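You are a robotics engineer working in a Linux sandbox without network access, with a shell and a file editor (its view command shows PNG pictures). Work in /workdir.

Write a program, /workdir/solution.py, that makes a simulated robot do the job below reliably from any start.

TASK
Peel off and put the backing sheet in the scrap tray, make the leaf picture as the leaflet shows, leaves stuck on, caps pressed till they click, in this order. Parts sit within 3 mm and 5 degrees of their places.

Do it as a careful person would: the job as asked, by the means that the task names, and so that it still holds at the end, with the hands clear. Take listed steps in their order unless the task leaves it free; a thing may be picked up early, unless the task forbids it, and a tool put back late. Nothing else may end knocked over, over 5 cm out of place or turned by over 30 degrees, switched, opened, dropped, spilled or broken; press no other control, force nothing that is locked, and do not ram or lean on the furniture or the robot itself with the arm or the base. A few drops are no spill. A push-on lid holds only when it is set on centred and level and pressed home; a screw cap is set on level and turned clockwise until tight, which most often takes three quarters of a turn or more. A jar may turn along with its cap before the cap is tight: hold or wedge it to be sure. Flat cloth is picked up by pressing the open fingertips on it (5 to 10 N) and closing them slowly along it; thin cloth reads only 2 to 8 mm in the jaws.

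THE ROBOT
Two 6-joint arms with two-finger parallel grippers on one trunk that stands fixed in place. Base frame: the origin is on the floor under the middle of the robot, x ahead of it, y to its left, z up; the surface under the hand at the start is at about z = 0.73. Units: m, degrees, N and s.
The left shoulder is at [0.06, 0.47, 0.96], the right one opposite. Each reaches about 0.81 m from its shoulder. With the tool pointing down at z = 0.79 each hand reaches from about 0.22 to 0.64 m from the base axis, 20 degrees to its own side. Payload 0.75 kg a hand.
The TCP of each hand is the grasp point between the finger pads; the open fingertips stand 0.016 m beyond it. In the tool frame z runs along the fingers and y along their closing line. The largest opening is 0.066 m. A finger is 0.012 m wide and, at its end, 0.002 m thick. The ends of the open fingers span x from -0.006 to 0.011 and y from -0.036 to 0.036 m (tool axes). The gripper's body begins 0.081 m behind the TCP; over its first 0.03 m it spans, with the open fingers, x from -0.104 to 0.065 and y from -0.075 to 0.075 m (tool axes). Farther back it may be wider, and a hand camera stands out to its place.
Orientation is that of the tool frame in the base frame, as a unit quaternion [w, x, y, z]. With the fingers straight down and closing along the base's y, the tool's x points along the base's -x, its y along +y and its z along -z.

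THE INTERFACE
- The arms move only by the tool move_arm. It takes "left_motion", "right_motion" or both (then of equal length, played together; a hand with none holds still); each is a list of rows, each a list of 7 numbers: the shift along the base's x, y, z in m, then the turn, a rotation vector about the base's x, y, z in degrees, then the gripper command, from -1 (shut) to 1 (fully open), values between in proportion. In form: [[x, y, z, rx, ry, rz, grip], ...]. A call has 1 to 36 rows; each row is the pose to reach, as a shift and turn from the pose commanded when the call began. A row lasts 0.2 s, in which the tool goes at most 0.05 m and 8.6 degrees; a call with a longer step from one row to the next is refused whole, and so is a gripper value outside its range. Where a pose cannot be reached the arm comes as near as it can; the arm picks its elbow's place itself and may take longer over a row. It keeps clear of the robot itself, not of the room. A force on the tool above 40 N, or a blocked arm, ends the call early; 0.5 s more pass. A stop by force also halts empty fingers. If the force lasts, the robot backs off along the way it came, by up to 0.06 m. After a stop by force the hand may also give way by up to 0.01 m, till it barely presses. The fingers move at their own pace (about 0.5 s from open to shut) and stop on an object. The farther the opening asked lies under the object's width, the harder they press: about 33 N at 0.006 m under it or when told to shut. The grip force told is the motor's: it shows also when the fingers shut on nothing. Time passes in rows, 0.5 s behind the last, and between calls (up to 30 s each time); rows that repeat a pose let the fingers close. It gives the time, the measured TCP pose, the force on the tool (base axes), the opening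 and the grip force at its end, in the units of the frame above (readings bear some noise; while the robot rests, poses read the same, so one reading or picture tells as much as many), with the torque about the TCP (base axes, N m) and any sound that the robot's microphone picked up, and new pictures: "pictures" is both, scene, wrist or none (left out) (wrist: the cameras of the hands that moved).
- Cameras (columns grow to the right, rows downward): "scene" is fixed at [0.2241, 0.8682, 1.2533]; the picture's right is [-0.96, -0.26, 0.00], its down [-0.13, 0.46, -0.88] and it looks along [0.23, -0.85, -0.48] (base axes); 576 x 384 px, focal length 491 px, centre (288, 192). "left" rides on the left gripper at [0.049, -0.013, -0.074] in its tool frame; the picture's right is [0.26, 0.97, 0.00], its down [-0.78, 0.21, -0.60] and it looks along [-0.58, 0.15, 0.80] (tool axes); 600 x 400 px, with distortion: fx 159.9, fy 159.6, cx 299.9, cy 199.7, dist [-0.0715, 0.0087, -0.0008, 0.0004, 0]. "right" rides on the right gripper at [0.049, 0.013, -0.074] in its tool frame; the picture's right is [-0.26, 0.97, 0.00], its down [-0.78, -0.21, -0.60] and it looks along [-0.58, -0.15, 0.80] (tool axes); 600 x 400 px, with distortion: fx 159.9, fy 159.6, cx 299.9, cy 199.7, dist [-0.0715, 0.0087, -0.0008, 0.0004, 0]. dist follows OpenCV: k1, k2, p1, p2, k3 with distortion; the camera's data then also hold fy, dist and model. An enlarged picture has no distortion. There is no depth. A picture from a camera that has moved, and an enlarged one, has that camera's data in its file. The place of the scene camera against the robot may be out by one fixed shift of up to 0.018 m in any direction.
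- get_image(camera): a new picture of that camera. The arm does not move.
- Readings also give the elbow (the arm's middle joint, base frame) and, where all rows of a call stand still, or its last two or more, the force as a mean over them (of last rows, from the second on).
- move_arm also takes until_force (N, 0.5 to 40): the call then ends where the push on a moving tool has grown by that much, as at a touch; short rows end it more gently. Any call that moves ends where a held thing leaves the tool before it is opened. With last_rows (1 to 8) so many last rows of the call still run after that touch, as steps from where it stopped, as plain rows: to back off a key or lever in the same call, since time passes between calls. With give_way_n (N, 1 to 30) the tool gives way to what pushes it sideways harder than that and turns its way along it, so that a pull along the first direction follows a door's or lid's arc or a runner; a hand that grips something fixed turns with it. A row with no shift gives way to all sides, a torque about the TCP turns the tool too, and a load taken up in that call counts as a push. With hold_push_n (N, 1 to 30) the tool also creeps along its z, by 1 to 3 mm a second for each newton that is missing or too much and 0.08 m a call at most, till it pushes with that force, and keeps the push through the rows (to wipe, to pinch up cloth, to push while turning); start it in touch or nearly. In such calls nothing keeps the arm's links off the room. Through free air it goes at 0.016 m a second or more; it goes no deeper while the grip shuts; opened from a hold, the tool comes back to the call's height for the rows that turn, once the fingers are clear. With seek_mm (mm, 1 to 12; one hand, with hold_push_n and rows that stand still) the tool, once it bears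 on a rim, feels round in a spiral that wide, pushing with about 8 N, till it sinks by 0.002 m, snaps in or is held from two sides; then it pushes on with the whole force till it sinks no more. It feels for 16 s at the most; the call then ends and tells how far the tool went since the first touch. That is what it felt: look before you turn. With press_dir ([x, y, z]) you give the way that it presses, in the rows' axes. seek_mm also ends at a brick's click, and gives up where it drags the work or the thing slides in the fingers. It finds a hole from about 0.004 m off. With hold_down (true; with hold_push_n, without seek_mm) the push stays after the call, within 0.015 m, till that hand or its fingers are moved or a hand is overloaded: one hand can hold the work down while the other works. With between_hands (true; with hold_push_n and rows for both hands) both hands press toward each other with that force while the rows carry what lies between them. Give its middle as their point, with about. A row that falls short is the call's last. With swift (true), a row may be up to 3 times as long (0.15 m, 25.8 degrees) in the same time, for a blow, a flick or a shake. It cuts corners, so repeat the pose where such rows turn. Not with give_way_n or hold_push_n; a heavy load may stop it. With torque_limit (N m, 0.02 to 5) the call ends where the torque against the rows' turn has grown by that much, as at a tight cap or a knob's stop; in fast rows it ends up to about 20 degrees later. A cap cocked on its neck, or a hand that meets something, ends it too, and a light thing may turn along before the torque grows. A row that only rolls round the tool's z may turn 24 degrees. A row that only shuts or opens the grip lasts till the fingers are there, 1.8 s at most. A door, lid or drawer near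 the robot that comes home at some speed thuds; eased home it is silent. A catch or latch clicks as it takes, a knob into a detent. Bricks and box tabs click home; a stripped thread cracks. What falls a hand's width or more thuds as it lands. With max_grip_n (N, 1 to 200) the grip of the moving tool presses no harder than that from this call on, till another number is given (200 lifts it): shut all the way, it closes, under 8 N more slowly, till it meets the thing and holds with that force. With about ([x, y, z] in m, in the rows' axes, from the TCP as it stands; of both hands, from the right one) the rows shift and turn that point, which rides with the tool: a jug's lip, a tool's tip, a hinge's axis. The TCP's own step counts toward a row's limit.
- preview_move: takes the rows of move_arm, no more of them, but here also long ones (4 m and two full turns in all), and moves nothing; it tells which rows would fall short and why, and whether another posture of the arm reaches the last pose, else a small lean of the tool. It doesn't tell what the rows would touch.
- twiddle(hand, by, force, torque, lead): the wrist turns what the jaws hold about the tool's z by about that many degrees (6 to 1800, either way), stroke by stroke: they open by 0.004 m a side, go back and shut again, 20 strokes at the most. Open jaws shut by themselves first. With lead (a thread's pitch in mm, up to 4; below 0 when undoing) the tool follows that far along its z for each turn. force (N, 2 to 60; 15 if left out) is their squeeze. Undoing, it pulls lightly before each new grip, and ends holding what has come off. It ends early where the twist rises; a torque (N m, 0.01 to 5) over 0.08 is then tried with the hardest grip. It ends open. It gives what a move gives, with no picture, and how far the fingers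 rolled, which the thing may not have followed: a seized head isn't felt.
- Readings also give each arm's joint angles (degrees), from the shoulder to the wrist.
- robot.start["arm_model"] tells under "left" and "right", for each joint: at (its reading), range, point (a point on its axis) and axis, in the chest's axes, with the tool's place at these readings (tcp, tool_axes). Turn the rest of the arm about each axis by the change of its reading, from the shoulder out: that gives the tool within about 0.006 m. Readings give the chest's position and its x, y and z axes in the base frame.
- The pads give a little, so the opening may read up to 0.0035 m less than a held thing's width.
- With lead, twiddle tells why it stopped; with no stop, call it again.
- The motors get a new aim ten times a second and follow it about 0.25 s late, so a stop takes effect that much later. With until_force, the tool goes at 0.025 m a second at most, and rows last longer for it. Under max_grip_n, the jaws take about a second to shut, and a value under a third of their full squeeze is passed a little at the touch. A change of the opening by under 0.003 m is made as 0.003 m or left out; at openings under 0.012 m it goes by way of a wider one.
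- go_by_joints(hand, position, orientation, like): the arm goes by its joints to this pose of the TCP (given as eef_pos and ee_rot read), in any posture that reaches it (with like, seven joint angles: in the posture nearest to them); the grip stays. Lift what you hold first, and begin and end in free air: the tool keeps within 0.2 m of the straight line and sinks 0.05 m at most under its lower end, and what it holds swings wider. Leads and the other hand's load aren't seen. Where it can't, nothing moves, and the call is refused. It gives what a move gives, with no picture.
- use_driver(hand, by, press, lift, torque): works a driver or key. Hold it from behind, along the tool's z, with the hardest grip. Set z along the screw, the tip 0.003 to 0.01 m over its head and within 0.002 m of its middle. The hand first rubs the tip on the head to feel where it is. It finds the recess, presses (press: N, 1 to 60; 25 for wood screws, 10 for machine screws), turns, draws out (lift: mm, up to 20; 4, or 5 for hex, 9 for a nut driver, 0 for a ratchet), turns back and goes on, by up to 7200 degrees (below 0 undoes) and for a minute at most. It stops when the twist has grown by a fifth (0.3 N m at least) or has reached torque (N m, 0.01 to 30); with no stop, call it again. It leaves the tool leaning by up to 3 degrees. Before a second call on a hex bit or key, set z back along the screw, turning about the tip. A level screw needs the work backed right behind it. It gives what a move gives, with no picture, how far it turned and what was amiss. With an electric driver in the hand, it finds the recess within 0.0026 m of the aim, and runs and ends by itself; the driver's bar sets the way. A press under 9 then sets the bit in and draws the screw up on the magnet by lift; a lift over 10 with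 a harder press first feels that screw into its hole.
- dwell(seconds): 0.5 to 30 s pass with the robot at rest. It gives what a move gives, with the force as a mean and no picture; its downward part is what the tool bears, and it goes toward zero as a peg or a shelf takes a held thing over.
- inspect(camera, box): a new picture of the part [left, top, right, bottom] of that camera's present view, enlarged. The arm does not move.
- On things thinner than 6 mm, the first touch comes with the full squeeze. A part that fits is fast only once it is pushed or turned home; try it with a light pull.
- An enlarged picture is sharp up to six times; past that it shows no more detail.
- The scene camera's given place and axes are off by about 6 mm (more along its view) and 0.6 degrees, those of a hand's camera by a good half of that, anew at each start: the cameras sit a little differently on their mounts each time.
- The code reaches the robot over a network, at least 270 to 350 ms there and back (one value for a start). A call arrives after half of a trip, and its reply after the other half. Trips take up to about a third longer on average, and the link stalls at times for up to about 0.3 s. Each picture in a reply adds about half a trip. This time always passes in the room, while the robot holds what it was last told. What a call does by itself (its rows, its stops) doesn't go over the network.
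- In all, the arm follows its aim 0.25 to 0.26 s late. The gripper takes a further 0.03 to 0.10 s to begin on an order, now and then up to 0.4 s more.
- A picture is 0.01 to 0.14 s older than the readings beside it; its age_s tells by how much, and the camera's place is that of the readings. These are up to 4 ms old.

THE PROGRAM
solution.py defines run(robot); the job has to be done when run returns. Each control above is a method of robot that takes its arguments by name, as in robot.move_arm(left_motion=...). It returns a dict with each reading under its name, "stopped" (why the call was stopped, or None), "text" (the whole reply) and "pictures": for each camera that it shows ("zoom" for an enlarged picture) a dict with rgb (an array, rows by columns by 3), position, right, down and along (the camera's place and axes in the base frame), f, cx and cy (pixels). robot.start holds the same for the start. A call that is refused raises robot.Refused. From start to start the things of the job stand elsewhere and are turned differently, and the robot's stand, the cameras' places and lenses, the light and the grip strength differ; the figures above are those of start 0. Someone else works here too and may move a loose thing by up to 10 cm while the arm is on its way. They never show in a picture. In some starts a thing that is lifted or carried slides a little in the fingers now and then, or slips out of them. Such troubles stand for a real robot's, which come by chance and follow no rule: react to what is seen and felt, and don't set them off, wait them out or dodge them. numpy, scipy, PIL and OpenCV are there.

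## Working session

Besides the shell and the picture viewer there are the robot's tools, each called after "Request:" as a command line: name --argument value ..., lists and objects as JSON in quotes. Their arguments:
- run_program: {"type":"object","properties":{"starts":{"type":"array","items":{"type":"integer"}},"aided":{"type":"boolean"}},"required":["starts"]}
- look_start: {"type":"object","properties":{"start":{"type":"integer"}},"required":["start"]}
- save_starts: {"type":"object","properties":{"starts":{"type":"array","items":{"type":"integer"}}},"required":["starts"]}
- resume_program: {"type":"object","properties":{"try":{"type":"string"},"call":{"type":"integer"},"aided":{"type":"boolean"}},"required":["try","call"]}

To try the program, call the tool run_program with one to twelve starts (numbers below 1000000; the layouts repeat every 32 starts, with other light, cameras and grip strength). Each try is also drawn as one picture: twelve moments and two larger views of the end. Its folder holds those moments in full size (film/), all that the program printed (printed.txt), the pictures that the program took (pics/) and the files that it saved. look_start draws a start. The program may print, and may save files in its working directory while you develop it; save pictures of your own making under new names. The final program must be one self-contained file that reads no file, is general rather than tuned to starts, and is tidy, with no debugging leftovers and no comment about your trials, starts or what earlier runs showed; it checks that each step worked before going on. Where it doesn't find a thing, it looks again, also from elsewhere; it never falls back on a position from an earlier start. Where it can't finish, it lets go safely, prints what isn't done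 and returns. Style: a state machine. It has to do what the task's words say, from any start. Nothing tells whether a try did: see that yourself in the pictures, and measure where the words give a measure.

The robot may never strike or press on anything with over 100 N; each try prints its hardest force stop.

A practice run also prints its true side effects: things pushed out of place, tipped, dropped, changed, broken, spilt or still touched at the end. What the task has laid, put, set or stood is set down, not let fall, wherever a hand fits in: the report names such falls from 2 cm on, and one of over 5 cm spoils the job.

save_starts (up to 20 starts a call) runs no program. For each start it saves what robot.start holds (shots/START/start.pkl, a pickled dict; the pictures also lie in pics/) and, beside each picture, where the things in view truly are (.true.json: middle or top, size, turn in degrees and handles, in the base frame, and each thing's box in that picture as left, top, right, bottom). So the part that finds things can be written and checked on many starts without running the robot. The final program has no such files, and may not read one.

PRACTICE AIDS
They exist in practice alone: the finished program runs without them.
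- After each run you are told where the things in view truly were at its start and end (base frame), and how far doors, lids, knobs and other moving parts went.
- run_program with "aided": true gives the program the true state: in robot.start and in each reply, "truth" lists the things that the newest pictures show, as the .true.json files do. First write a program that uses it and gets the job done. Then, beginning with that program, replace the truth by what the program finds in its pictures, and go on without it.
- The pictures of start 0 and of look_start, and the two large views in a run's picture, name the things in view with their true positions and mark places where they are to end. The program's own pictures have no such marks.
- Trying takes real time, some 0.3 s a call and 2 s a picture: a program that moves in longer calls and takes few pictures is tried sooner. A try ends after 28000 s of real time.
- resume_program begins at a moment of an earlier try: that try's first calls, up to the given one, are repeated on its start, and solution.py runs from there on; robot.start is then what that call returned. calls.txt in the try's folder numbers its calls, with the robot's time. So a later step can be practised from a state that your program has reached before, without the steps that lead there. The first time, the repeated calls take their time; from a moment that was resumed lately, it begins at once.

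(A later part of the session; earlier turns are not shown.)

Request:
run_program --starts '[236,237,238,239,240,241,242,243,244,245,246,247]' --aided false

```text
start 236: the program ran to its end; ended at 950 s after 703 calls; force stops 0; side effects: none; picture: runs/061_start236/film.png
truly, at the start (base frame, m): backing sheet middle [0.46, 0.072, 0.761], turned -90.0 degrees; scrap tray top [0.46, -0.173, 0.743], turned -90.0 degrees; inked leaf middle [0.29, 0.117, 0.75], turned -102.0 degrees; inked leaf middle [0.29, 0.207, 0.75], turned -75.0 degrees; inked leaf middle [0.29, -0.063, 0.75], turned -82.0 degrees; inked leaf middle [0.29, 0.027, 0.75], turned -110.0 degrees; window frame middle [0.46, 0.322, 0.743], turned -88.0 degrees; corner cap middle [0.21, 0.247, 0.736], turned 37.0 degrees; corner cap middle [0.294, 0.398, 0.745], turned -142.0 degrees; corner cap middle [0.216, -0.24, 0.739], turned -33.0 degrees; corner cap middle [0.27, -0.2, 0.745], turned 33.0 degrees; foil panel middle [0.46, 0.072, 0.751], turned -90.0 degrees; picture work board middle [0.4, 0.072, 0.738], turned -90.0 degrees; scrap tray middle [0.46, -0.173, 0.749], turned -90.0 degrees; leaf pane middle [0.396, 0.558, 0.739], turned 0.0 degrees; leaf pane middle [0.502, 0.546, 0.739], turned 144.0 degrees
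truly, at the end (base frame, m): backing sheet middle [0.459, -0.175, 0.758], turned -90.0 degrees; scrap tray top [0.46, -0.173, 0.743], turned -90.0 degrees; inked leaf middle [0.5, 0.112, 0.749], turned -65.0 degrees; inked leaf middle [0.5, 0.031, 0.749], turned -115.0 degrees; inked leaf middle [0.418, 0.113, 0.749], turned -50.0 degrees; inked leaf middle [0.418, 0.033, 0.749], turned -125.0 degrees; window frame middle [0.46, 0.072, 0.75], turned -90.0 degrees; corner cap middle [0.542, 0.155, 0.76], turned 87.0 degrees; corner cap middle [0.376, 0.154, 0.76], turned -170.0 degrees; corner cap middle [0.543, -0.011, 0.76], turned -57.0 degrees; corner cap middle [0.377, -0.012, 0.76], turned 14.0 degrees; leaf pane middle [0.396, 0.558, 0.739], turned 0.0 degrees; leaf pane middle [0.502, 0.546, 0.739], turned 144.0 degrees; leaf pane middle [0.495, 0.624, 0.739], turned 38.0 degrees; scrap tray middle [0.46, -0.173, 0.749], turned -90.0 degrees; leaf pane middle [0.621, 0.562, 0.74], turned 86.0 degrees
Setback: the cap isn't where it was
The leaf picture is finished.

start 237: the program ran to its end; ended at 1207 s after 858 calls; force stops 0; side effects: none; picture: runs/061_start237/film.png
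truly, at the start (base frame, m): backing sheet middle [0.56, -0.028, 0.761], turned -90.0 degrees; scrap tray top [0.56, -0.273, 0.743], turned -90.0 degrees; inked leaf middle [0.39, 0.017, 0.75], turned -102.0 degrees; inked leaf middle [0.39, 0.107, 0.75], turned -75.0 degrees; inked leaf middle [0.39, -0.163, 0.75], turned -82.0 degrees; inked leaf middle [0.39, -0.073, 0.75], turned -110.0 degrees; window frame middle [0.56, 0.222, 0.743], turned -88.0 degrees; corner cap middle [0.315, 0.179, 0.736], turned -173.0 degrees; corner cap middle [0.388, 0.278, 0.745], turned 101.0 degrees; corner cap middle [0.431, -0.362, 0.745], turned -77.0 degrees; corner cap middle [0.335, -0.308, 0.745], turned 135.0 degrees; picture work board middle [0.5, -0.028, 0.738], turned -90.0 degrees; foil panel middle [0.56, -0.028, 0.751], turned -90.0 degrees; scrap tray middle [0.56, -0.273, 0.749], turned -90.0 degrees; leaf pane middle [0.496, 0.458, 0.739], turned 0.0 degrees; leaf pane middle [0.602, 0.446, 0.739], turned 144.0 degrees
truly, at the end (base frame, m): backing sheet middle [0.561, -0.275, 0.758], turned -90.0 degrees; scrap tray top [0.56, -0.273, 0.743], turned -90.0 degrees; inked leaf middle [0.6, 0.012, 0.749], turned -65.0 degrees; inked leaf middle [0.6, -0.069, 0.749], turned -115.0 degrees; inked leaf middle [0.518, 0.012, 0.749], turned -50.0 degrees; inked leaf middle [0.518, -0.07, 0.749], turned -125.0 degrees; window frame middle [0.559, -0.029, 0.75], turned -90.0 degrees; corner cap middle [0.476, 0.054, 0.76], turned 149.0 degrees; corner cap middle [0.642, 0.054, 0.76], turned 21.0 degrees; corner cap middle [0.642, -0.112, 0.76], turned 42.0 degrees; corner cap middle [0.476, -0.112, 0.76], turned 86.0 degrees; leaf pane middle [0.602, 0.446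, 0.739], turned 144.0 degrees; scrap tray middle [0.56, -0.273, 0.749], turned -90.0 degrees
Setback: the purple leaf lies off its place
The leaf picture is finished.

start 238: the program ran to its end; ended at 916 s after 664 calls; force stops 0; side effects: none; picture: runs/061_start238/film.png
truly, at the start (base frame, m): backing sheet middle [0.51, 0.072, 0.761], turned -90.0 degrees; scrap tray top [0.51, -0.173, 0.743], turned -90.0 degrees; inked leaf middle [0.34, 0.117, 0.75], turned -102.0 degrees; inked leaf middle [0.34, 0.207, 0.75], turned -75.0 degrees; inked leaf middle [0.34, -0.063, 0.75], turned -82.0 degrees; inked leaf middle [0.34, 0.027, 0.75], turned -110.0 degrees; window frame middle [0.51, 0.322, 0.743], turned -88.0 degrees; corner cap middle [0.291, 0.43, 0.745], turned 54.0 degrees; corner cap middle [0.263, -0.003, 0.736], turned -175.0 degrees; corner cap middle [0.303, -0.193, 0.745], turned 167.0 degrees; corner cap middle [0.325, -0.231, 0.745], turned -2.0 degrees; picture work board middle [0.45, 0.072, 0.738], turned -90.0 degrees; foil panel middle [0.51, 0.072, 0.751], turned -90.0 degrees; scrap tray middle [0.51, -0.173, 0.749], turned -90.0 degrees; leaf picture leaflet middle [0.747, 0.041, 0.863], turned -91.0 degrees; leaf pane middle [0.446, 0.558, 0.739], turned 0.0 degrees
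truly, at the end (base frame, m): backing sheet middle [0.509, -0.176, 0.758], turned -90.0 degrees; scrap tray top [0.51, -0.173, 0.743], turned -90.0 degrees; inked leaf middle [0.552, 0.113, 0.749], turned -65.0 degrees; inked leaf middle [0.552, 0.032, 0.749], turned -115.0 degrees; inked leaf middle [0.469, 0.113, 0.749], turned -51.0 degrees; inked leaf middle [0.47, 0.031, 0.749], turned -125.0 degrees; window frame middle [0.511, 0.072, 0.75], turned -90.0 degrees; corner cap middle [0.429, 0.156, 0.76], turned 26.0 degrees; corner cap middle [0.595, 0.155, 0.76], turned -81.0 degrees; corner cap middle [0.428, -0.01, 0.76], turned -143.0 degrees; corner cap middle [0.594, -0.011, 0.76], turned 79.0 degrees; leaf pane middle [0.446, 0.558, 0.739], turned 0.0 degrees; leaf pane middle [0.444, 0.642, 0.739], turned -94.0 degrees; leaf pane middle [0.552, 0.546, 0.739], turned 144.0 degrees; leaf pane middle [0.545, 0.624, 0.739], turned 38.0 degrees; scrap tray middle [0.51, -0.173, 0.749], turned -90.0 degrees
The leaf picture is finished.

start 239: the program ran to its end; ended at 1399 s after 1080 calls; force stops 0; side effects: none; picture: runs/061_start239/film.png
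truly, at the start (base frame, m): backing sheet middle [0.61, 0.122, 0.761], turned -90.0 degrees; scrap tray top [0.61, -0.123, 0.743], turned -90.0 degrees; inked leaf middle [0.44, 0.167, 0.75], turned -102.0 degrees; inked leaf middle [0.44, 0.257, 0.75], turned -75.0 degrees; inked leaf middle [0.44, -0.013, 0.75], turned -82.0 degrees; inked leaf middle [0.44, 0.077, 0.75], turned -110.0 degrees; window frame middle [0.61, 0.372, 0.743], turned -88.0 degrees; corner cap middle [0.363, 0.181, 0.736], turned -44.0 degrees; corner cap middle [0.366, 0.145, 0.736], turned -150.0 degrees; corner cap middle [0.377, -0.023, 0.745], turned 126.0 degrees; corner cap middle [0.456, -0.182, 0.745], turned 11.0 degrees; picture work board middle [0.55, 0.122, 0.738], turned -90.0 degrees; foil panel middle [0.61, 0.122, 0.751], turned -90.0 degrees
truly, at the end (base frame, m): backing sheet middle [0.608, -0.125, 0.758], turned -90.0 degrees; scrap tray top [0.61, -0.123, 0.743], turned -90.0 degrees; inked leaf middle [0.651, 0.164, 0.749], turned -65.0 degrees; inked leaf middle [0.651, 0.082, 0.749], turned -115.0 degrees; inked leaf middle [0.568, 0.163, 0.749], turned -50.0 degrees; inked leaf middle [0.569, 0.081, 0.749], turned -124.0 degrees; window frame middle [0.609, 0.122, 0.75], turned -90.0 degrees; corner cap middle [0.527, 0.039, 0.76], turned -78.0 degrees; corner cap middle [0.693, 0.039, 0.76], turned 167.0 degrees; corner cap middle [0.692, 0.205, 0.76], turned 141.0 degrees; corner cap middle [0.526, 0.205, 0.76], turned 117.0 degrees; leaf pane middle [0.546, 0.609, 0.739], turned 0.0 degrees; leaf pane middle [0.543, 0.692, 0.739], turned -94.0 degrees; leaf pane middle [0.651, 0.597, 0.739], turned 144.0 degrees; leaf pane middle [0.644, 0.675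, 0.739], turned 38.0 degrees
Setback: the left hand doesn't get where it should
The leaf picture is finished.

start 240: the program ran to its end; ended at 1035 s after 763 calls; force stops 0; side effects: none; picture: runs/061_start240/film.png
truly, at the start (base frame, m): backing sheet middle [0.51, 0.022, 0.761], turned -90.0 degrees; scrap tray top [0.51, -0.223, 0.743], turned -90.0 degrees; inked leaf middle [0.34, 0.067, 0.75], turned -102.0 degrees; inked leaf middle [0.34, 0.157, 0.75], turned -75.0 degrees; inked leaf middle [0.34, -0.113, 0.75], turned -82.0 degrees; inked leaf middle [0.34, -0.023, 0.75], turned -110.0 degrees; window frame middle [0.51, 0.272, 0.743], turned -88.0 degrees; corner cap middle [0.357, 0.346, 0.745], turned 83.0 degrees; corner cap middle [0.287, 0.227, 0.745], turned 123.0 degrees; corner cap middle [0.313, -0.281, 0.745], turned 88.0 degrees; corner cap middle [0.278, -0.125, 0.745], turned 32.0 degrees; picture work board middle [0.45, 0.022, 0.738], turned -90.0 degrees; foil panel middle [0.51, 0.022, 0.751], turned -90.0 degrees; scrap tray middle [0.51, -0.223, 0.749], turned -90.0 degrees; leaf pane middle [0.446, 0.508, 0.739], turned 0.0 degrees
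truly, at the end (base frame, m): backing sheet middle [0.508, -0.225, 0.758], turned -89.0 degrees; scrap tray top [0.51, -0.223, 0.743], turned -90.0 degrees; inked leaf middle [0.551, 0.062, 0.749], turned -65.0 degrees; inked leaf middle [0.55, -0.02, 0.749], turned -115.0 degrees; inked leaf middle [0.469, 0.062, 0.749], turned -51.0 degrees; inked leaf middle [0.469, -0.02, 0.749], turned -126.0 degrees; window frame middle [0.509, 0.022, 0.75], turned -90.0 degrees; corner cap middle [0.593, 0.104, 0.76], turned 20.0 degrees; corner cap middle [0.427, 0.104, 0.76], turned 129.0 degrees; corner cap middle [0.593, -0.062, 0.76], turned 175.0 degrees; corner cap middle [0.427, -0.062, 0.76], turned 37.0 degrees; leaf pane middle [0.446, 0.508, 0.739], turned 0.0 degrees; leaf pane middle [0.444, 0.592, 0.739], turned -94.0 degrees; scrap tray middle [0.51, -0.223, 0.749], turned -90.0 degrees; leaf pane middle [0.552, 0.496, 0.739], turned 144.0 degrees
The leaf picture is finished.

start 241: the program ran to its end; ended at 968 s after 719 calls; force stops 0; side effects: none; picture: runs/061_start241/film.png
truly, at the start (base frame, m): backing sheet middle [0.51, -0.028, 0.761], turned -90.0 degrees; scrap tray top [0.51, -0.273, 0.743], turned -90.0 degrees; inked leaf middle [0.34, 0.017, 0.75], turned -102.0 degrees; inked leaf middle [0.34, 0.107, 0.75], turned -75.0 degrees; inked leaf middle [0.34, -0.163, 0.75], turned -82.0 degrees; inked leaf middle [0.34, -0.073, 0.75], turned -110.0 degrees; window frame middle [0.51, 0.222, 0.743], turned -88.0 degrees; corner cap middle [0.295, 0.258, 0.745], turned 123.0 degrees; corner cap middle [0.282, 0.072, 0.745], turned -109.0 degrees; corner cap middle [0.304, -0.24, 0.745], turned 110.0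 degrees; corner cap middle [0.301, -0.329, 0.745], turned 17.0 degrees; scrap tray middle [0.51, -0.273, 0.749], turned -90.0 degrees; picture work board middle [0.45, -0.028, 0.738], turned -90.0 degrees; foil panel middle [0.51, -0.028, 0.751], turned -90.0 degrees
truly, at the end (base frame, m): backing sheet middle [0.509, -0.273, 0.758], turned -90.0 degrees; scrap tray top [0.51, -0.273, 0.743], turned -90.0 degrees; inked leaf middle [0.552, 0.012, 0.749], turned -65.0 degrees; inked leaf middle [0.552, -0.069, 0.749], turned -114.0 degrees; inked leaf middle [0.47, 0.012, 0.749], turned -50.0 degrees; inked leaf middle [0.47, -0.07, 0.749], turned -125.0 degrees; window frame middle [0.51, -0.028, 0.75], turned -90.0 degrees; corner cap middle [0.594, 0.054, 0.76], turned -52.0 degrees; corner cap middle [0.428, 0.054, 0.76], turned -112.0 degrees; corner cap middle [0.594, -0.112, 0.76], turned -171.0 degrees; corner cap middle [0.428, -0.112, 0.76], turned 35.0 degrees; leaf pane middle [0.446, 0.458, 0.739], turned 0.0 degrees; leaf pane middle [0.443, 0.542, 0.739], turned -94.0 degrees; scrap tray middle [0.51, -0.273, 0.749], turned -90.0 degrees; leaf pane middle [0.551, 0.447, 0.739], turned 144.0 degrees; leaf pane middle [0.545, 0.524, 0.739], turned 38.0 degrees
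Setback: the cap isn't where it was
The leaf picture is finished.

start 242: the program ran to its end; ended at 1167 s after 823 calls; force stops 0; side effects: none; picture: runs/061_start242/film.png
truly, at the start (base frame, m): backing sheet middle [0.51, 0.022, 0.761], turned -90.0 degrees; scrap tray top [0.51, -0.223, 0.743], turned -90.0 degrees; inked leaf middle [0.34, 0.067, 0.75], turned -102.0 degrees; inked leaf middle [0.34, 0.157, 0.75], turned -75.0 degrees; inked leaf middle [0.34, -0.113, 0.75], turned -82.0 degrees; inked leaf middle [0.34, -0.023, 0.75], turned -110.0 degrees; window frame middle [0.51, 0.272, 0.743], turned -88.0 degrees; corner cap middle [0.349, 0.361, 0.745], turned -67.0 degrees; corner cap middle [0.388, 0.318, 0.745], turned 60.0 degrees; corner cap middle [0.376, -0.246, 0.745], turned -161.0 degrees; corner cap middle [0.294, -0.203, 0.745], turned -114.0 degrees; picture work board middle [0.45, 0.022, 0.738], turned -90.0 degrees; foil panel middle [0.51, 0.022, 0.751], turned -90.0 degrees; leaf pane middle [0.446, 0.508, 0.739], turned 0.0 degrees; scrap tray middle [0.51, -0.223, 0.749], turned -90.0 degrees; leaf pane middle [0.552, 0.496, 0.739], turned 144.0 degrees
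truly, at the end (base frame, m): backing sheet middle [0.508, -0.225, 0.758], turned -89.0 degrees; scrap tray top [0.51, -0.223, 0.743], turned -90.0 degrees; inked leaf middle [0.551, 0.063, 0.749], turned -64.0 degrees; inked leaf middle [0.551, -0.018, 0.749], turned -115.0 degrees; inked leaf middle [0.47, 0.062, 0.749], turned -50.0 degrees; inked leaf middle [0.469, -0.018, 0.749], turned -125.0 degrees; window frame middle [0.51, 0.022, 0.75], turned -90.0 degrees; corner cap middle [0.427, 0.105, 0.76], turned -83.0 degrees; corner cap middle [0.593, 0.106, 0.76], turned 106.0 degrees; corner cap middle [0.593, -0.06, 0.76], turned -77.0 degrees; corner cap middle [0.427, -0.061, 0.76], turned -150.0 degrees; leaf pane middle [0.552, 0.496, 0.739], turned 144.0 degrees; scrap tray middle [0.51, -0.223, 0.749], turned -90.0 degrees
Setback: the left arm was stopped: stopped in row 6 (left hand): the held thing left the tool; the commanded pose is now the measured one
Setback: the orange leaf has shifted in the fingers
Setback: the frame lies otherwise than it seemed
The leaf picture is finished.

start 243: the program ran to its end; ended at 1054 s after 754 calls; force stops 0; side effects: none; picture: runs/061_start243/film.png
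truly, at the start (base frame, m): backing sheet middle [0.51, 0.022, 0.761], turned -90.0 degrees; scrap tray top [0.51, -0.223, 0.743], turned -90.0 degrees; inked leaf middle [0.34, 0.067, 0.75], turned -102.0 degrees; inked leaf middle [0.34, 0.157, 0.75], turned -75.0 degrees; inked leaf middle [0.34, -0.113, 0.75], turned -82.0 degrees; inked leaf middle [0.34, -0.023, 0.75], turned -110.0 degrees; window frame middle [0.51, 0.272, 0.743], turned -88.0 degrees; corner cap middle [0.281, 0.103, 0.745], turned 92.0 degrees; corner cap middle [0.277, 0.04, 0.745], turned -130.0 degrees; corner cap middle [0.353, -0.352, 0.736], turned -13.0 degrees; corner cap middle [0.261, -0.024, 0.736], turned -166.0 degrees; picture work board middle [0.45, 0.022, 0.738], turned -90.0 degrees; foil panel middle [0.51, 0.022, 0.751], turned -90.0 degrees; scrap tray middle [0.51, -0.223, 0.749], turned -90.0 degrees; leaf pane middle [0.446, 0.508, 0.739], turned 0.0 degrees; leaf pane middle [0.551, 0.497, 0.739], turned 144.0 degrees
truly, at the end (base frame, m): backing sheet middle [0.509, -0.225, 0.758], turned -90.0 degrees; scrap tray top [0.51, -0.223, 0.743], turned -90.0 degrees; inked leaf middle [0.551, 0.064, 0.749], turned -66.0 degrees; inked leaf middle [0.549, -0.017, 0.749], turned -116.0 degrees; inked leaf middle [0.469, 0.065, 0.749], turned -51.0 degrees; inked leaf middle [0.468, -0.016, 0.749], turned -125.0 degrees; window frame middle [0.511, 0.024, 0.75], turned -90.0 degrees; corner cap middle [0.428, 0.107, 0.76], turned 91.0 degrees; corner cap middle [0.592, -0.06, 0.76], turned 179.0 degrees; corner cap middle [0.426, -0.059, 0.76], turned 35.0 degrees; corner cap middle [0.594, 0.106, 0.76], turned -74.0 degrees; scrap tray middle [0.51, -0.223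, 0.749], turned -90.0 degrees
Setback: the purple leaf lies off its place
The leaf picture is finished.

start 244: the program ran to its end; ended at 999 s after 713 calls; force stops 0; side effects: none; picture: runs/061_start244/film.png
truly, at the start (base frame, m): backing sheet middle [0.46, -0.028, 0.761], turned -90.0 degrees; scrap tray top [0.46, -0.273, 0.743], turned -90.0 degrees; inked leaf middle [0.29, 0.017, 0.75], turned -102.0 degrees; inked leaf middle [0.29, 0.107, 0.75], turned -75.0 degrees; inked leaf middle [0.29, -0.163, 0.75], turned -82.0 degrees; inked leaf middle [0.29, -0.073, 0.75], turned -110.0 degrees; window frame middle [0.46, 0.222, 0.743], turned -88.0 degrees; corner cap middle [0.309, 0.299, 0.745], turned 138.0 degrees; corner cap middle [0.208, -0.07, 0.736], turned 0.0 degrees; corner cap middle [0.252, -0.226, 0.745], turned 11.0 degrees; corner cap middle [0.294, -0.37, 0.745], turned 5.0 degrees; picture work board middle [0.4, -0.028, 0.738], turned -90.0 degrees; foil panel middle [0.46, -0.028, 0.751], turned -90.0 degrees; scrap tray middle [0.46, -0.273, 0.749], turned -90.0 degrees; leaf picture leaflet middle [0.716, -0.099, 0.863], turned -93.0 degrees
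truly, at the end (base frame, m): backing sheet middle [0.46, -0.274, 0.758], turned -90.0 degrees; scrap tray top [0.46, -0.273, 0.743], turned -90.0 degrees; inked leaf middle [0.501, 0.012, 0.749], turned -65.0 degrees; inked leaf middle [0.501, -0.068, 0.749], turned -116.0 degrees; inked leaf middle [0.419, 0.014, 0.749], turned -51.0 degrees; inked leaf middle [0.418, -0.068, 0.749], turned -125.0 degrees; window frame middle [0.461, -0.027, 0.75], turned -91.0 degrees; corner cap middle [0.378, 0.056, 0.76], turned 113.0 degrees; corner cap middle [0.544, 0.054, 0.76], turned 77.0 degrees; corner cap middle [0.542, -0.112, 0.76], turned -53.0 degrees; corner cap middle [0.376, -0.11, 0.76], turned 22.0 degrees; leaf pane middle [0.396, 0.458, 0.739], turned 0.0 degrees; leaf pane middle [0.394, 0.542, 0.739], turned -94.0 degrees; scrap tray middle [0.46, -0.273, 0.749], turned -90.0 degrees; leaf pane middle [0.502, 0.446, 0.739], turned 144.0 degrees; leaf pane middle [0.495, 0.524, 0.739], turned 38.0 degrees
The leaf picture is finished.

start 245: the program ran to its end; ended at 1549 s after 1209 calls; force stops 0; side effects: none; picture: runs/061_start245/film.png
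truly, at the start (base frame, m): backing sheet middle [0.56, 0.022, 0.761], turned -90.0 degrees; scrap tray top [0.56, -0.223, 0.743], turned -90.0 degrees; inked leaf middle [0.39, 0.067, 0.75], turned -102.0 degrees; inked leaf middle [0.39, 0.157, 0.75], turned -75.0 degrees; inked leaf middle [0.39, -0.113, 0.75], turned -82.0 degrees; inked leaf middle [0.39, -0.023, 0.75], turned -110.0 degrees; window frame middle [0.56, 0.272, 0.743], turned -88.0 degrees; corner cap middle [0.406, 0.348, 0.745], turned 160.0 degrees; corner cap middle [0.332, 0.202, 0.745], turned -78.0 degrees; corner cap middle [0.343, -0.211, 0.745], turned 159.0 degrees; corner cap middle [0.436, -0.246, 0.745], turned -94.0 degrees; picture work board middle [0.5, 0.022, 0.738], turned -90.0 degrees; foil panel middle [0.56, 0.022, 0.751], turned -90.0 degrees
truly, at the end (base frame, m): backing sheet middle [0.559, -0.226, 0.758], turned -90.0 degrees; scrap tray top [0.56, -0.223, 0.743], turned -90.0 degrees; inked leaf middle [0.6, 0.063, 0.749], turned -65.0 degrees; inked leaf middle [0.6, -0.018, 0.749], turned -115.0 degrees; inked leaf middle [0.517, 0.062, 0.749], turned -50.0 degrees; inked leaf middle [0.519, -0.018, 0.749], turned -125.0 degrees; window frame middle [0.56, 0.022, 0.75], turned -90.0 degrees; corner cap middle [0.476, 0.104, 0.76], turned 142.0 degrees; corner cap middle [0.642, 0.106, 0.76], turned -156.0 degrees; corner cap middle [0.644, -0.06, 0.76], turned -129.0 degrees; corner cap middle [0.478, -0.062, 0.76], turned -71.0 degrees; leaf pane middle [0.496, 0.508, 0.739], turned 0.0 degrees; leaf pane middle [0.494, 0.592, 0.739], turned -94.0 degrees; leaf pane middle [0.602, 0.496, 0.739], turned 144.0 degrees; leaf pane middle [0.595, 0.574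, 0.739], turned 38.0 degrees; scrap tray middle [0.56, -0.223, 0.749], turned -90.0 degrees
Setback: the green leaf lies off its place
Setback: the green leaf lies off its place
Setback: the purple leaf lies off its place
Setback: the purple leaf lies off its place
Setback: the left hand doesn't get where it should
The leaf picture is finished.

start 246: the program ran to its end; ended at 1189 s after 840 calls; force stops 0; side effects: none; picture: runs/061_start246/film.png
truly, at the start (base frame, m): backing sheet middle [0.51, 0.122, 0.761], turned -90.0 degrees; scrap tray top [0.51, -0.123, 0.743], turned -90.0 degrees; inked leaf middle [0.34, 0.167, 0.75], turned -102.0 degrees; inked leaf middle [0.34, 0.257, 0.75], turned -75.0 degrees; inked leaf middle [0.34, -0.013, 0.75], turned -82.0 degrees; inked leaf middle [0.34, 0.077, 0.75], turned -110.0 degrees; window frame middle [0.51, 0.372, 0.743], turned -88.0 degrees; corner cap middle [0.296, 0.396, 0.745], turned -67.0 degrees; corner cap middle [0.262, 0.379, 0.736], turned 6.0 degrees; corner cap middle [0.384, -0.134, 0.745], turned -118.0 degrees; corner cap middle [0.365, -0.219, 0.745], turned 19.0 degrees; picture work board middle [0.45, 0.122, 0.738], turned -90.0 degrees; scrap tray middle [0.51, -0.123, 0.749], turned -90.0 degrees; foil panel middle [0.51, 0.122, 0.751], turned -90.0 degrees
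truly, at the end (base frame, m): backing sheet middle [0.507, -0.127, 0.758], turned -89.0 degrees; scrap tray top [0.51, -0.123, 0.743], turned -90.0 degrees; inked leaf middle [0.551, 0.162, 0.749], turned -66.0 degrees; inked leaf middle [0.55, 0.081, 0.749], turned -116.0 degrees; inked leaf middle [0.469, 0.163, 0.749], turned -51.0 degrees; inked leaf middle [0.468, 0.082, 0.749], turned -126.0 degrees; window frame middle [0.51, 0.122, 0.75], turned -90.0 degrees; corner cap middle [0.593, 0.204, 0.76], turned -172.0 degrees; corner cap middle [0.427, 0.205, 0.76], turned -29.0 degrees; corner cap middle [0.592, 0.038, 0.76], turned -41.0 degrees; corner cap middle [0.426, 0.039, 0.76], turned 3.0 degrees; leaf pane middle [0.446, 0.608, 0.739], turned 0.0 degrees; leaf pane middle [0.443, 0.692, 0.739], turned -94.0 degrees; leaf pane middle [0.551, 0.597, 0.739], turned 144.0 degrees; picture work board middle [0.45, 0.122, 0.738], turned -90.0 degrees
Setback: the panel doesn't show where it was
Setback: the panel doesn't show where it was
The leaf picture is finished.

start 247: the program ran to its end; ended at 1190 s after 861 calls; force stops 0; side effects: none; picture: runs/061_start247/film.png
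truly, at the start (base frame, m): backing sheet middle [0.51, 0.022, 0.761], turned -90.0 degrees; scrap tray top [0.491, -0.224, 0.743], turned -180.0 degrees; inked leaf middle [0.34, 0.067, 0.75], turned -102.0 degrees; inked leaf middle [0.34, 0.157, 0.75], turned -75.0 degrees; inked leaf middle [0.34, -0.113, 0.75], turned -82.0 degrees; inked leaf middle [0.34, -0.023, 0.75], turned -110.0 degrees; window frame middle [0.51, 0.272, 0.743], turned -88.0 degrees; corner cap middle [0.26, -0.018, 0.737], turned 85.0 degrees; corner cap middle [0.306, 0.393, 0.736], turned -175.0 degrees; corner cap middle [0.334, -0.347, 0.736], turned 83.0 degrees; corner cap middle [0.363, -0.286, 0.745], turned -91.0 degrees; picture work board middle [0.45, 0.022, 0.738], turned -90.0 degrees; foil panel middle [0.51, 0.022, 0.751], turned -90.0 degrees; scrap tray middle [0.491, -0.224, 0.749], turned -180.0 degrees; leaf pane middle [0.446, 0.508, 0.739], turned 0.0 degrees; leaf pane middle [0.551, 0.497, 0.739], turned 144.0 degrees
truly, at the end (base frame, m): backing sheet middle [0.488, -0.226, 0.758], turned -89.0 degrees; scrap tray top [0.491, -0.224, 0.743], turned -180.0 degrees; inked leaf middle [0.551, 0.063, 0.749], turned -65.0 degrees; inked leaf middle [0.55, -0.019, 0.749], turned -115.0 degrees; inked leaf middle [0.469, 0.062, 0.749], turned -49.0 degrees; inked leaf middle [0.468, -0.018, 0.749], turned -124.0 degrees; window frame middle [0.511, 0.023, 0.75], turned -90.0 degrees; corner cap middle [0.427, 0.105, 0.76], turned 77.0 degrees; corner cap middle [0.593, 0.105, 0.76], turned -114.0 degrees; corner cap middle [0.428, -0.061, 0.76], turned 49.0 degrees; corner cap middle [0.594, -0.061, 0.76], turned -66.0 degrees; leaf pane middle [0.446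, 0.508, 0.739], turned 0.0 degrees; leaf pane middle [0.443, 0.592, 0.739], turned -94.0 degrees; leaf pane middle [0.551, 0.497, 0.739], turned 144.0 degrees; scrap tray middle [0.491, -0.224, 0.749], turned -180.0 degrees; leaf pane middle [0.545, 0.574, 0.739], turned 38.0 degrees
Setback: the orange leaf lies off its place
Setback: the cap isn't where it was
Setback: the left hand doesn't get where it should
The leaf picture is finished.
```

```bash
cd /workdir; ls; wc -l solution.py; ls -d */ | head -30; ls /tmp/truth_* /tmp/cmp.py 2>/dev/null; cat /tmp/cmp.py
```

```text
__pycache__
build.sh
c1.py
c10.py
c11.py
c12.py
c13.py
c14.py
c15.py
c16.py
c17.py
c18.py
c19.py
c2.py
c20.py
c21.py
c22.py
c23.py
c24.py
c25.py
c3.py
c4.py
c5.py
c6.py
c7.py
c8.py
c9.py
caps.py
dbg.py
dbg2.py
ed.py
exp.py
lab.py
lg.sh
old
pics
res.py
rp.py
rp2.py
rp3.py
runs
shots
solution.py
src
start0
t1.py
t2.py
tab.py
vv.py
2154 solution.py
__pycache__/
old/
pics/
runs/
shots/
src/
start0/
/tmp/cmp.py
/tmp/truth_060.txt
import numpy as np,re,sys
RUN=sys.argv[1]; D=open('/tmp/truth_%s.txt'%RUN).read().strip()
PL=np.array([41+41j,41-41j,-41+41j,-41-41j]); names='red green orange purple'.split(); rows=[]
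f=lambda z:'(%4.1f,%4.1f)'%(z.real,z.imag)
for l in D.split('\n'):
    a,b,c=[np.array(x.split(),float) for x in l.split('|')]
    P=a[1]+1j*a[2]; L=b[::2]+1j*b[1::2]; C=c[::2]+1j*c[1::2]
    N=83*(np.sign((C-P).real)+1j*np.sign((C-P).imag))
    k=np.linalg.lstsq(np.c_[N,np.ones(len(N))],C,rcond=None)[0]; r=k[0]/abs(k[0]); t=np.mean(C-r*N)
    e=(L-t)/r-PL
    try: txt=open('runs/%s_start%d/out.txt'%(RUN,a[0])).read()
    except OSError: print(int(a[0]),' '.join(map(f,e)),'max %.1f abs %.1f'%(abs(e).max(),abs(L-P-PL).max())); continue
    for n,x,ab in zip(names,e,L-P-PL):
        v=[complex(*map(float,m.split()[:2])) for m in re.findall(r'placed %s leaf \S+ \[(.*)\]'%n,txt)]
        print(int(a[0]),n.ljust(6),'true',f(x),'%.1f'%abs(x),'abs %.1f'%abs(ab),'|',' '.join(map(f,v)))
        rows.append([x]+v[-5:])
if rows:
    R=np.array(rows); d=R[:,1:]-R[:,:1]
    print('true rms %.2f'%np.sqrt((abs(R[:,0])**2).mean()),'mean',R[:,0].mean().round(2)); print('est-true mean',d.mean(0).round(2),'rms',np.sqrt((abs(d)**2).mean(0)).round(2),'max',abs(d).max(0).round(2))
```

```bash
cd /workdir; sed -n 1,420p solution.py
```

```text
"""Makes the leaf picture: backing sheet to the tray, four leaves, the frame and four corner caps.

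The hand cameras do all the seeing. Models of the parts are fitted to the edges in their pictures, together
with the errors of the arm that carries the camera, in a frame that is tied to the mat on the work board."""

from collections import Counter, namedtuple
from enum import Enum, auto
from functools import partial
from itertools import permutations, product

import cv2
import numpy as np
from scipy.ndimage import gaussian_filter, gaussian_filter1d, maximum_filter, uniform_filter
from scipy.optimize import linprog
from scipy.spatial.transform import Rotation

MM = 0.001
DEG = np.pi / 180
AHEAD, LEFT, UP = np.eye(3)


class Setback(Exception):
    """A step didn't work."""


# ---------------------------------------------------------------- geometry

def turn(vector):
    """Rotation matrices of rotation vectors (radians)."""
    return Rotation.from_rotvec(np.reshape(vector, (-1, 3))).as_matrix().reshape(*np.shape(vector), 3)


def turn_of(matrix):
    return Rotation.from_matrix(matrix).as_rotvec()


def times(amounts, vector):
    return np.asarray(amounts, float)[..., None] * vector


def turned(matrix, vector):
    return np.einsum("...ij,...j->...i", matrix, vector)


def length(v):
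    return np.linalg.norm(v, axis=-1)


def unit(v):
    return times(1 / np.maximum(length(v), 1e-12), v)


def wrap(angle, period=2 * np.pi):
    return (angle + period / 2) % period - period / 2


def bearing(v):
    return np.arctan2(v[..., 1], v[..., 0])


def along(angle):
    return times(np.cos(angle), AHEAD) + times(np.sin(angle), LEFT)


def lattice(xs, ys, z=0.0):
    return np.stack(np.broadcast_arrays(np.reshape(xs, (-1, 1)), ys, z), -1)


def lowest(costs):
    """The index of the least value in an array."""
    return np.unravel_index(np.argmin(costs), np.shape(costs))


class Pose:
    """A place and an orientation, or an array of them; a @ b composes, pose(points) transforms."""

    def __init__(self, p=(0, 0, 0), R=np.eye(3)):
        self.shape = np.broadcast_shapes(np.shape(p)[:-1], np.shape(R)[:-2])
        self.p = np.broadcast_to(np.asarray(p, float), (*self.shape, 3)).copy()
        self.R = np.broadcast_to(R, (*self.shape, 3, 3)).copy()

    @staticmethod
    def flat(point, yaw=0.0):
        return Pose(point, turn(times(yaw, UP)))

    def __getitem__(self, index):
        index = index if isinstance(index, tuple) else (index,)
        return Pose(self.p[(*index, slice(None))], self.R[(*index, slice(None), slice(None))])

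    def __matmul__(self, other):
        return Pose(self(other.p), self.R @ other.R)

    def __call__(self, points):
        return turned(self.R, points) + self.p

    def __sub__(self, other):
        """The shift and turn, in outer axes, that bring other here."""
        return np.r_[self.p - other.p, turn_of(self.R @ other.R.T)]

    def listed(self):
        return Pose(self.p.reshape(-1, 3), self.R.reshape(-1, 3, 3))

    def inverse(self):
        return Pose(-self.R.T @ self.p, self.R.T)

    def moved(self, twist):
        return Pose(self.p + twist[:3], turn(twist[3:]) @ self.R)

    def shifted(self, shift):
        return Pose(self.p + shift, self.R)

    def raised(self, height):
        return self.shifted(times(height, UP))

    def levelled(self, z):
        return Pose.flat(np.r_[self.p[:2], z], self.yaw)

    @property
    def yaw(self):
        return bearing(self.R[..., 0])

    @property
    def lean(self):
        """Angle between the z axis and the vertical."""
        return np.arccos(np.clip(self.R[..., 2, 2], -1, 1))


# ---------------------------------------------------------------- the arm

SHOULDER = {"left": np.array([0.06, 0.47, 0.96]), "right": np.array([0.06, -0.47, 0.96])}
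UPPER_ARM = np.array([0.06, 0.0, 0.3])
FOREARM = 0.3
HAND_LENGTH = 0.1998
POINTING_DOWN = np.diag([-1.0, 1.0, -1.0])


def tool_axes(heading, tilt=0.0):
    """Fingers down, closing line level, then leaning by tilt toward heading."""
    return turn(times(heading, UP)) @ turn(times(tilt, -LEFT)) @ POINTING_DOWN


def heading_of(tool):
    return bearing(np.cross(tool.R[..., 1], UP))


def tilt_of(tool):
    return np.arctan2((tool.R[..., 2] * along(heading_of(tool))).sum(-1), -tool.R[..., 2, 2])


def joints_of(side, tool):
    """Waist, shoulder, elbow and the three wrist angles that give a tool pose."""
    wrist = tool.p - HAND_LENGTH * tool.R[..., 2] - SHOULDER[side]
    upper = length(UPPER_ARM)
    span = np.clip(length(wrist), 0.05, upper + FOREARM - 1e-7)
    line = np.arctan2(length(wrist[..., :2]), wrist[..., 2])
    at_shoulder = np.arccos((upper ** 2 + span ** 2 - FOREARM ** 2) / (2 * upper * span))
    forearm = line + np.arccos((FOREARM ** 2 + span ** 2 - upper ** 2) / (2 * FOREARM * span))
    shoulder = line - at_shoulder - np.arctan2(UPPER_ARM[0], UPPER_ARM[2])
    m = turn(times(forearm, -LEFT)) @ turn(times(bearing(wrist), -UP)) @ tool.R
    return np.stack([bearing(wrist), shoulder, forearm - shoulder, bearing(m[..., 2]),
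                     np.arccos(np.clip(m[..., 2, 2], -1, 1)), np.arctan2(m[..., 2, 1], -m[..., 2, 0])], -1)


def chain_of(side, joints):
    """Tool pose at these joint angles, and the twist of the tool (rows) per radian of each joint (columns)."""
    links = (0 * UP, UPPER_ARM, FOREARM * UP, 0 * UP, 0 * UP, HAND_LENGTH * UP)
    point, axes, hinges = SHOULDER[side], np.eye(3), []
    for angle, axis, link in zip(np.moveaxis(joints, -1, 0), (UP, LEFT, LEFT, UP, LEFT, UP), links):
        axes = axes @ turn(times(angle, axis))
        hinges.append((point, axes @ axis))
        point = point + axes @ link
    return Pose(point, axes), np.stack([np.concatenate([np.cross(a, point - p), a], -1) for p, a in hinges], -1)


# ---------------------------------------------------------------- pictures

def disc(radius):
    return cv2.getStructuringElement(cv2.MORPH_ELLIPSE, (2 * radius + 1,) * 2)


class View:
    """One picture with its lens; pose is the camera's (x right, y down, z along).

    Colours have a fourth channel, blue against red, which shadows leave alone."""

    def __init__(self, picture):
        rgb = picture["rgb"].astype(np.float32)
        self.colour = np.dstack([rgb, np.minimum(150 * (rgb[..., 2] + 6) / (rgb[..., 0] + 6), 255)])
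        self.focal = np.array([picture["f"], picture.get("fy", picture["f"])], float)
        self.centre = np.array([picture["cx"], picture["cy"]], float) - 0.5
        self.dist = np.array(picture.get("dist", np.zeros(5)), float)
        self.size = np.array(rgb.shape[1::-1])
        u, _, v = np.linalg.svd(np.array([picture["right"], picture["down"], picture["along"]]).T)
        self.pose = self.told = Pose(picture["position"], u @ v)
        self.hidden = np.zeros(rgb.shape[:2], np.uint8)

    def project(self, points):
        local = (points - self.pose.p) @ self.pose.R
        z = np.maximum(local[..., 2], np.maximum(length(local[..., :2]) / 3.2, 1e-6))
        x, y = local[..., 0] / z, local[..., 1] / z
        k1, k2, p1, p2, k3 = self.dist
        r2 = x * x + y * y
        k = 1 + r2 * (k1 + r2 * (k2 + r2 * k3))
        return np.stack([x * k + 2 * p1 * x * y + p2 * (r2 + 2 * x * x),
                         y * k + 2 * p2 * x * y + p1 * (r2 + 2 * y * y)], -1) * self.focal + self.centre

    def shows(self, pixels, margin=3):
        inside = np.all((pixels >= margin) & (pixels <= self.size - 1 - margin), axis=-1)
        at = np.clip(pixels, 0, self.size - 1).astype(int)
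        return inside & (self.hidden[at[..., 1], at[..., 0]] == 0)

    def sample(self, pixels, speck=0):
        """Colours at a grid of pixels, with light specks up to this many pixels wide taken out."""
        brush = disc(min(int(speck / 2), 15))
        at = pixels.astype(np.float32)
        return cv2.remap(cv2.morphologyEx(self.colour, cv2.MORPH_OPEN, brush), at[..., 0], at[..., 1],
                         cv2.INTER_LINEAR, borderMode=cv2.BORDER_REPLICATE)

    def from_above(self, centre, half, cell):
        """A level square of points round the centre, their colours, and which of them are in sight."""
        run = np.arange(-half, half, cell)
        points = centre + lattice(run, run)
        pixels = self.project(points)
        return points, self.sample(pixels), self.shows(pixels)

    def hide(self, corners, margin=0.002):
        """Masks the convex body with these corners."""
        shares = np.linspace(0, 1, 7)[:, None, None, None]
        pixels = self.project(corners[:, None] * shares + corners * (1 - shares)).reshape(-1, 2)
        hull = cv2.convexHull(np.clip(pixels, -3000, 3000).astype(np.int32))
        cv2.fillConvexPoly(self.hidden, hull, 1)
        width = 2 * margin * self.focal[0] / max(length(corners - self.pose.p).mean(), 0.08)
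        cv2.polylines(self.hidden, [hull], True, 1, max(1, int(width)))


class Edges:
    """Points on a body's edges, with their direction and outward side."""

    def __init__(self, points, tangents, outward):
        self.points = np.reshape(points, (-1, 3))
        self.tangents, self.outward = (np.broadcast_to(a, self.points.shape) for a in (tangents, outward))

    @staticmethod
    def joined(pieces):
        return Edges(*map(np.vstack, zip(*((e.points, e.tangents, e.outward) for e in pieces))))

    def __len__(self):
        return len(self.points)

    def __getitem__(self, keep):
        return Edges(self.points[keep], self.tangents[keep], self.outward[keep])

    def placed(self, pose):
        return Edges(pose(self.points), self.tangents @ pose.R.T, self.outward @ pose.R.T)


class Body:
    """Something with a pose to be fitted; spread holds the twists (columns) of one standard deviation.

    It may ride on a base. Its colour, weighted by a row of contrast, grows outward across its edges.
    Light markings on it are up to speck wide."""

    half, speck = 0.1, 0.0
    contrast = np.array([[0.4, 0.4, 0.2, 0.0]])

    def __init__(self, pose=None, spread=np.zeros((6, 0)), outline=None):
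        self.base, self.local, self.spread, self.outline = None, pose, spread, outline
        self.support, self.in_sight = 0.0, 0

    @property
    def pose(self):
        return self.base.pose @ self.local if self.base else self.local

    @pose.setter
    def pose(self, pose):
        self.local = self.base.pose.inverse() @ pose if self.base else pose

    @property
    def match(self):
        """The share of the edges in sight that the last fit found."""
        return self.support / max(self.in_sight, 12)

    def put(self, pose, spread, base=None):
        self.base = base
        self.pose, self.spread = pose, spread

    def loosen(self, spread):
        axes, sizes, _ = np.linalg.svd(np.hstack([self.spread, spread]), full_matrices=False)
        self.spread = (axes * sizes)[:, sizes > 1e-7]

    def silhouette(self, eye):
        """Its edges as seen from the eye, both in its own frame."""
        return self.outline

    def covers(self, points, eye):
        """Which of the points it hides from the eye."""
        return np.zeros(len(points), bool)

    def edges_in(self, view, others=()):
        """The edges that show in the view, no more than one to a few pixels."""
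        edges = self.silhouette(self.pose.inverse()(view.pose.p)).placed(self.pose)
        pixels = view.project(edges.points)
        large = self.half * view.focal[0] > 8 * length(self.pose.p - view.pose.p)
        apart = np.isin(np.arange(len(edges)), np.unique(pixels // 3 @ [1, 10000], return_index=True)[1])
        edges = edges[view.shows(pixels) & apart & large]
        for other in others:
            if other is not self and len(edges):
                edges = edges[~other.covers(edges.points, view.pose.p)]
        return edges


def spread_of(shift=0.0, angle=0.0):
    """Spread with independent shifts along and turns about the outer axes."""
    sigma = np.r_[np.broadcast_to(shift, 3), np.broadcast_to(angle, 3)]
    return np.diag(sigma)[:, sigma > 0]


def lying(shift, yaw):
    return spread_of((shift, shift, 0), (0, 0, yaw))


def edge_candidates(view, pixels, normals, contrast, reach, speck):
    """The four best steps in colour along each normal: their offsets (pixels) and strengths (0 to 1)."""
    offsets = np.arange(-reach - 3, reach + 3.01, 0.5)
    line = pixels[:, None] + offsets[:, None] * normals[:, None]
    aside = 1.2 * np.c_[-normals[:, 1], normals[:, 0]][:, None]
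    colours = sum(np.split(view.sample(np.vstack([line - aside, line, line + aside]), speck), 3)) / 3
    slope = 6 * gaussian_filter1d(colours, 1.8, axis=1, order=1)
    step = (slope @ contrast.T).max(-1)
    strength = (slope / (gaussian_filter1d(colours, 3.0, axis=1) + 12) @ contrast.T).max(-1)[:, 6:-6]
    before, here, after = step[:, 5:-7], step[:, 6:-6], step[:, 7:-5]
    peak = (here >= before) & (here > after) & (here > 4) & view.shows(line[:, 6:-6], 1)
    where = offsets[6:-6] + 0.25 * (before - after) / np.minimum(before - 2 * here + after, -1e-6)
    strength = np.where(peak & (strength > 0.08), strength, 0)
    best = np.argsort(-strength, axis=1)[:, :4]
    strength = np.take_along_axis(strength, best, 1)
    return np.take_along_axis(where, best, 1), np.minimum(strength / np.maximum(0.3, 0.6 * strength[:, :1]), 1)


def fit_edges(views, bodies, carrier=None, screens=(), tries=16):
    """Moves the bodies, and the carrier of the cameras, till their edges lie on those in the views.

    Their poses and spreads are the prior and become the result; screens only hide. Returns the coordinates
    of the carrier's correction along its prior spread, and their covariance."""
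    carrier = carrier or Body(Pose())
    everyone = [carrier] + sorted(bodies, key=lambda body: body.base is not None)
    priors = [body.local for body in everyone]
    mounts = [carrier.pose.inverse() @ view.pose for view in views]
    ends = np.cumsum([0] + [body.spread.shape[1] for body in everyone])
    slots = {body: slice(a, b) for body, a, b in zip(everyone, ends, ends[1:])}
    z, covariance = np.zeros(ends[-1]), np.eye(ends[-1])
    rng = np.random.default_rng(0)

    def measure(view, body, edges, narrowing):
        pixels = view.project(edges.points)
        per_metre = np.stack([view.project(edges.points + 1e-5 * e) - pixels for e in np.eye(3)], -1) / 1e-5
        normals = unit(turned(per_metre, edges.tangents))[:, ::-1] * [1, -1]
        normals *= np.sign((normals * turned(per_metre, edges.outward)).sum(1) + 1e-12)[:, None]
        pull = np.einsum("ni,nij->nj", normals, per_metre)
        rows = np.zeros((len(edges), len(z)))
        for mover, sign in ((carrier, -1), (body, 1), (body.base, 1)):
            if mover in slots:
                rows[:, slots[mover]] = sign * np.c_[pull, np.cross(edges.points - mover.pose.p, pull)] @ mover.spread
        reach = np.clip(2.5 * narrowing * length(rows), 3, 70)
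        where, strength = edge_candidates(view, pixels, normals, body.contrast, int(reach.max()),
                                          body.speck * np.median(length(pull)))
        grain = np.maximum(np.clip(view.focal[0] / 700, 0.7, 1.3), length(pull) * (0.0002 + body.speck / 10))
        owner = np.full(len(edges), everyone.index(body))
        return rows, where, strength * (np.abs(where) <= reach[:, None]), reach, grain, owner

    def descend(step):
        for share in (1 / 3, 1 / 4, 1 / 6, 1 / 9, 1 / 14, 1 / 24, 0, 0):
            scale = np.maximum(reach * share, grain)
            fits = strength / (1 + ((where - (rows @ step)[:, None]) / scale[:, None]) ** 2) ** 2
            weighted = rows.T * (fits.max(1) / scale ** 2 / 2)
            information = weighted @ rows + np.eye(len(z))
            step = np.linalg.solve(information, weighted @ where[np.arange(len(rows)), fits.argmax(1)] - z)
        return fits.max(1).sum() - 0.5 * (z + step) @ (z + step), step, information, fits.max(1)

    for body in bodies:
        body.support, body.in_sight = 0.0, 0
    for narrowing in (1.0, 0.25, 0.0):
        seen = [(view, body, body.edges_in(view, [*bodies, *screens])) for view in views for body in bodies]
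        found = [measure(view, body, edges, narrowing) for view, body, edges in seen if len(edges)]
        if not found:
            break
        rows, where, strength, reach, grain, owner = map(np.concatenate, zip(*found))
        starts = [0 * z] + [0.9 * rng.normal(size=len(z)) for _ in range(tries * (narrowing == 1))]
        _, step, information, fits = max(map(descend, starts), key=lambda result: result[0])
        z, covariance = z + step, np.linalg.inv(information)
        for index, (body, prior) in enumerate(zip(everyone, priors)):
            body.local = prior
            body.pose = body.pose.moved(body.spread @ z[slots[body]])
            body.support, body.in_sight = fits[owner == index].sum(), (owner == index).sum()
        for view, mount in zip(views, mounts):
            view.pose = carrier.pose @ mount
    for body, slot in slots.items():
        body.spread = body.spread @ np.linalg.cholesky(covariance[slot, slot])
    return z[slots[carrier]], covariance[slots[carrier], slots[carrier]]


def peaks(scores, width, least, count):
    """Indices of the highest local maxima."""
    tops = np.argwhere((scores == maximum_filter(scores, width)) & (scores > least))
    return sorted(map(tuple, tops), key=lambda index: -scores[index])[:count]


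def search(view, bodies, centre, half, count=3):
    """The likeliest poses, near the centre and on its level, of flat bodies that lie on top of each other."""
    cell, border = bodies[0].half / 28, 42
    points, colours, seen = view.from_above(centre, half + border * cell, cell)
    colours = gaussian_filter(colours, (0.8, 0.8, 0))
    yaws = np.arange(0, bodies[0].symmetry, 5 * DEG)
    size = len(points) - 2 * border
    scores = np.zeros((len(yaws), size, size), np.float32)
    for body in bodies:
        slopes = np.stack(np.gradient(colours, axis=(0, 1))) / (colours + 12) @ body.contrast.T
        steepness = np.hypot(*slopes) + 1e-6
        weight = np.minimum(steepness / 0.1, 1) * seen[..., None]
        responses = [gaussian_filter(maximum_filter((weight * np.maximum(
```

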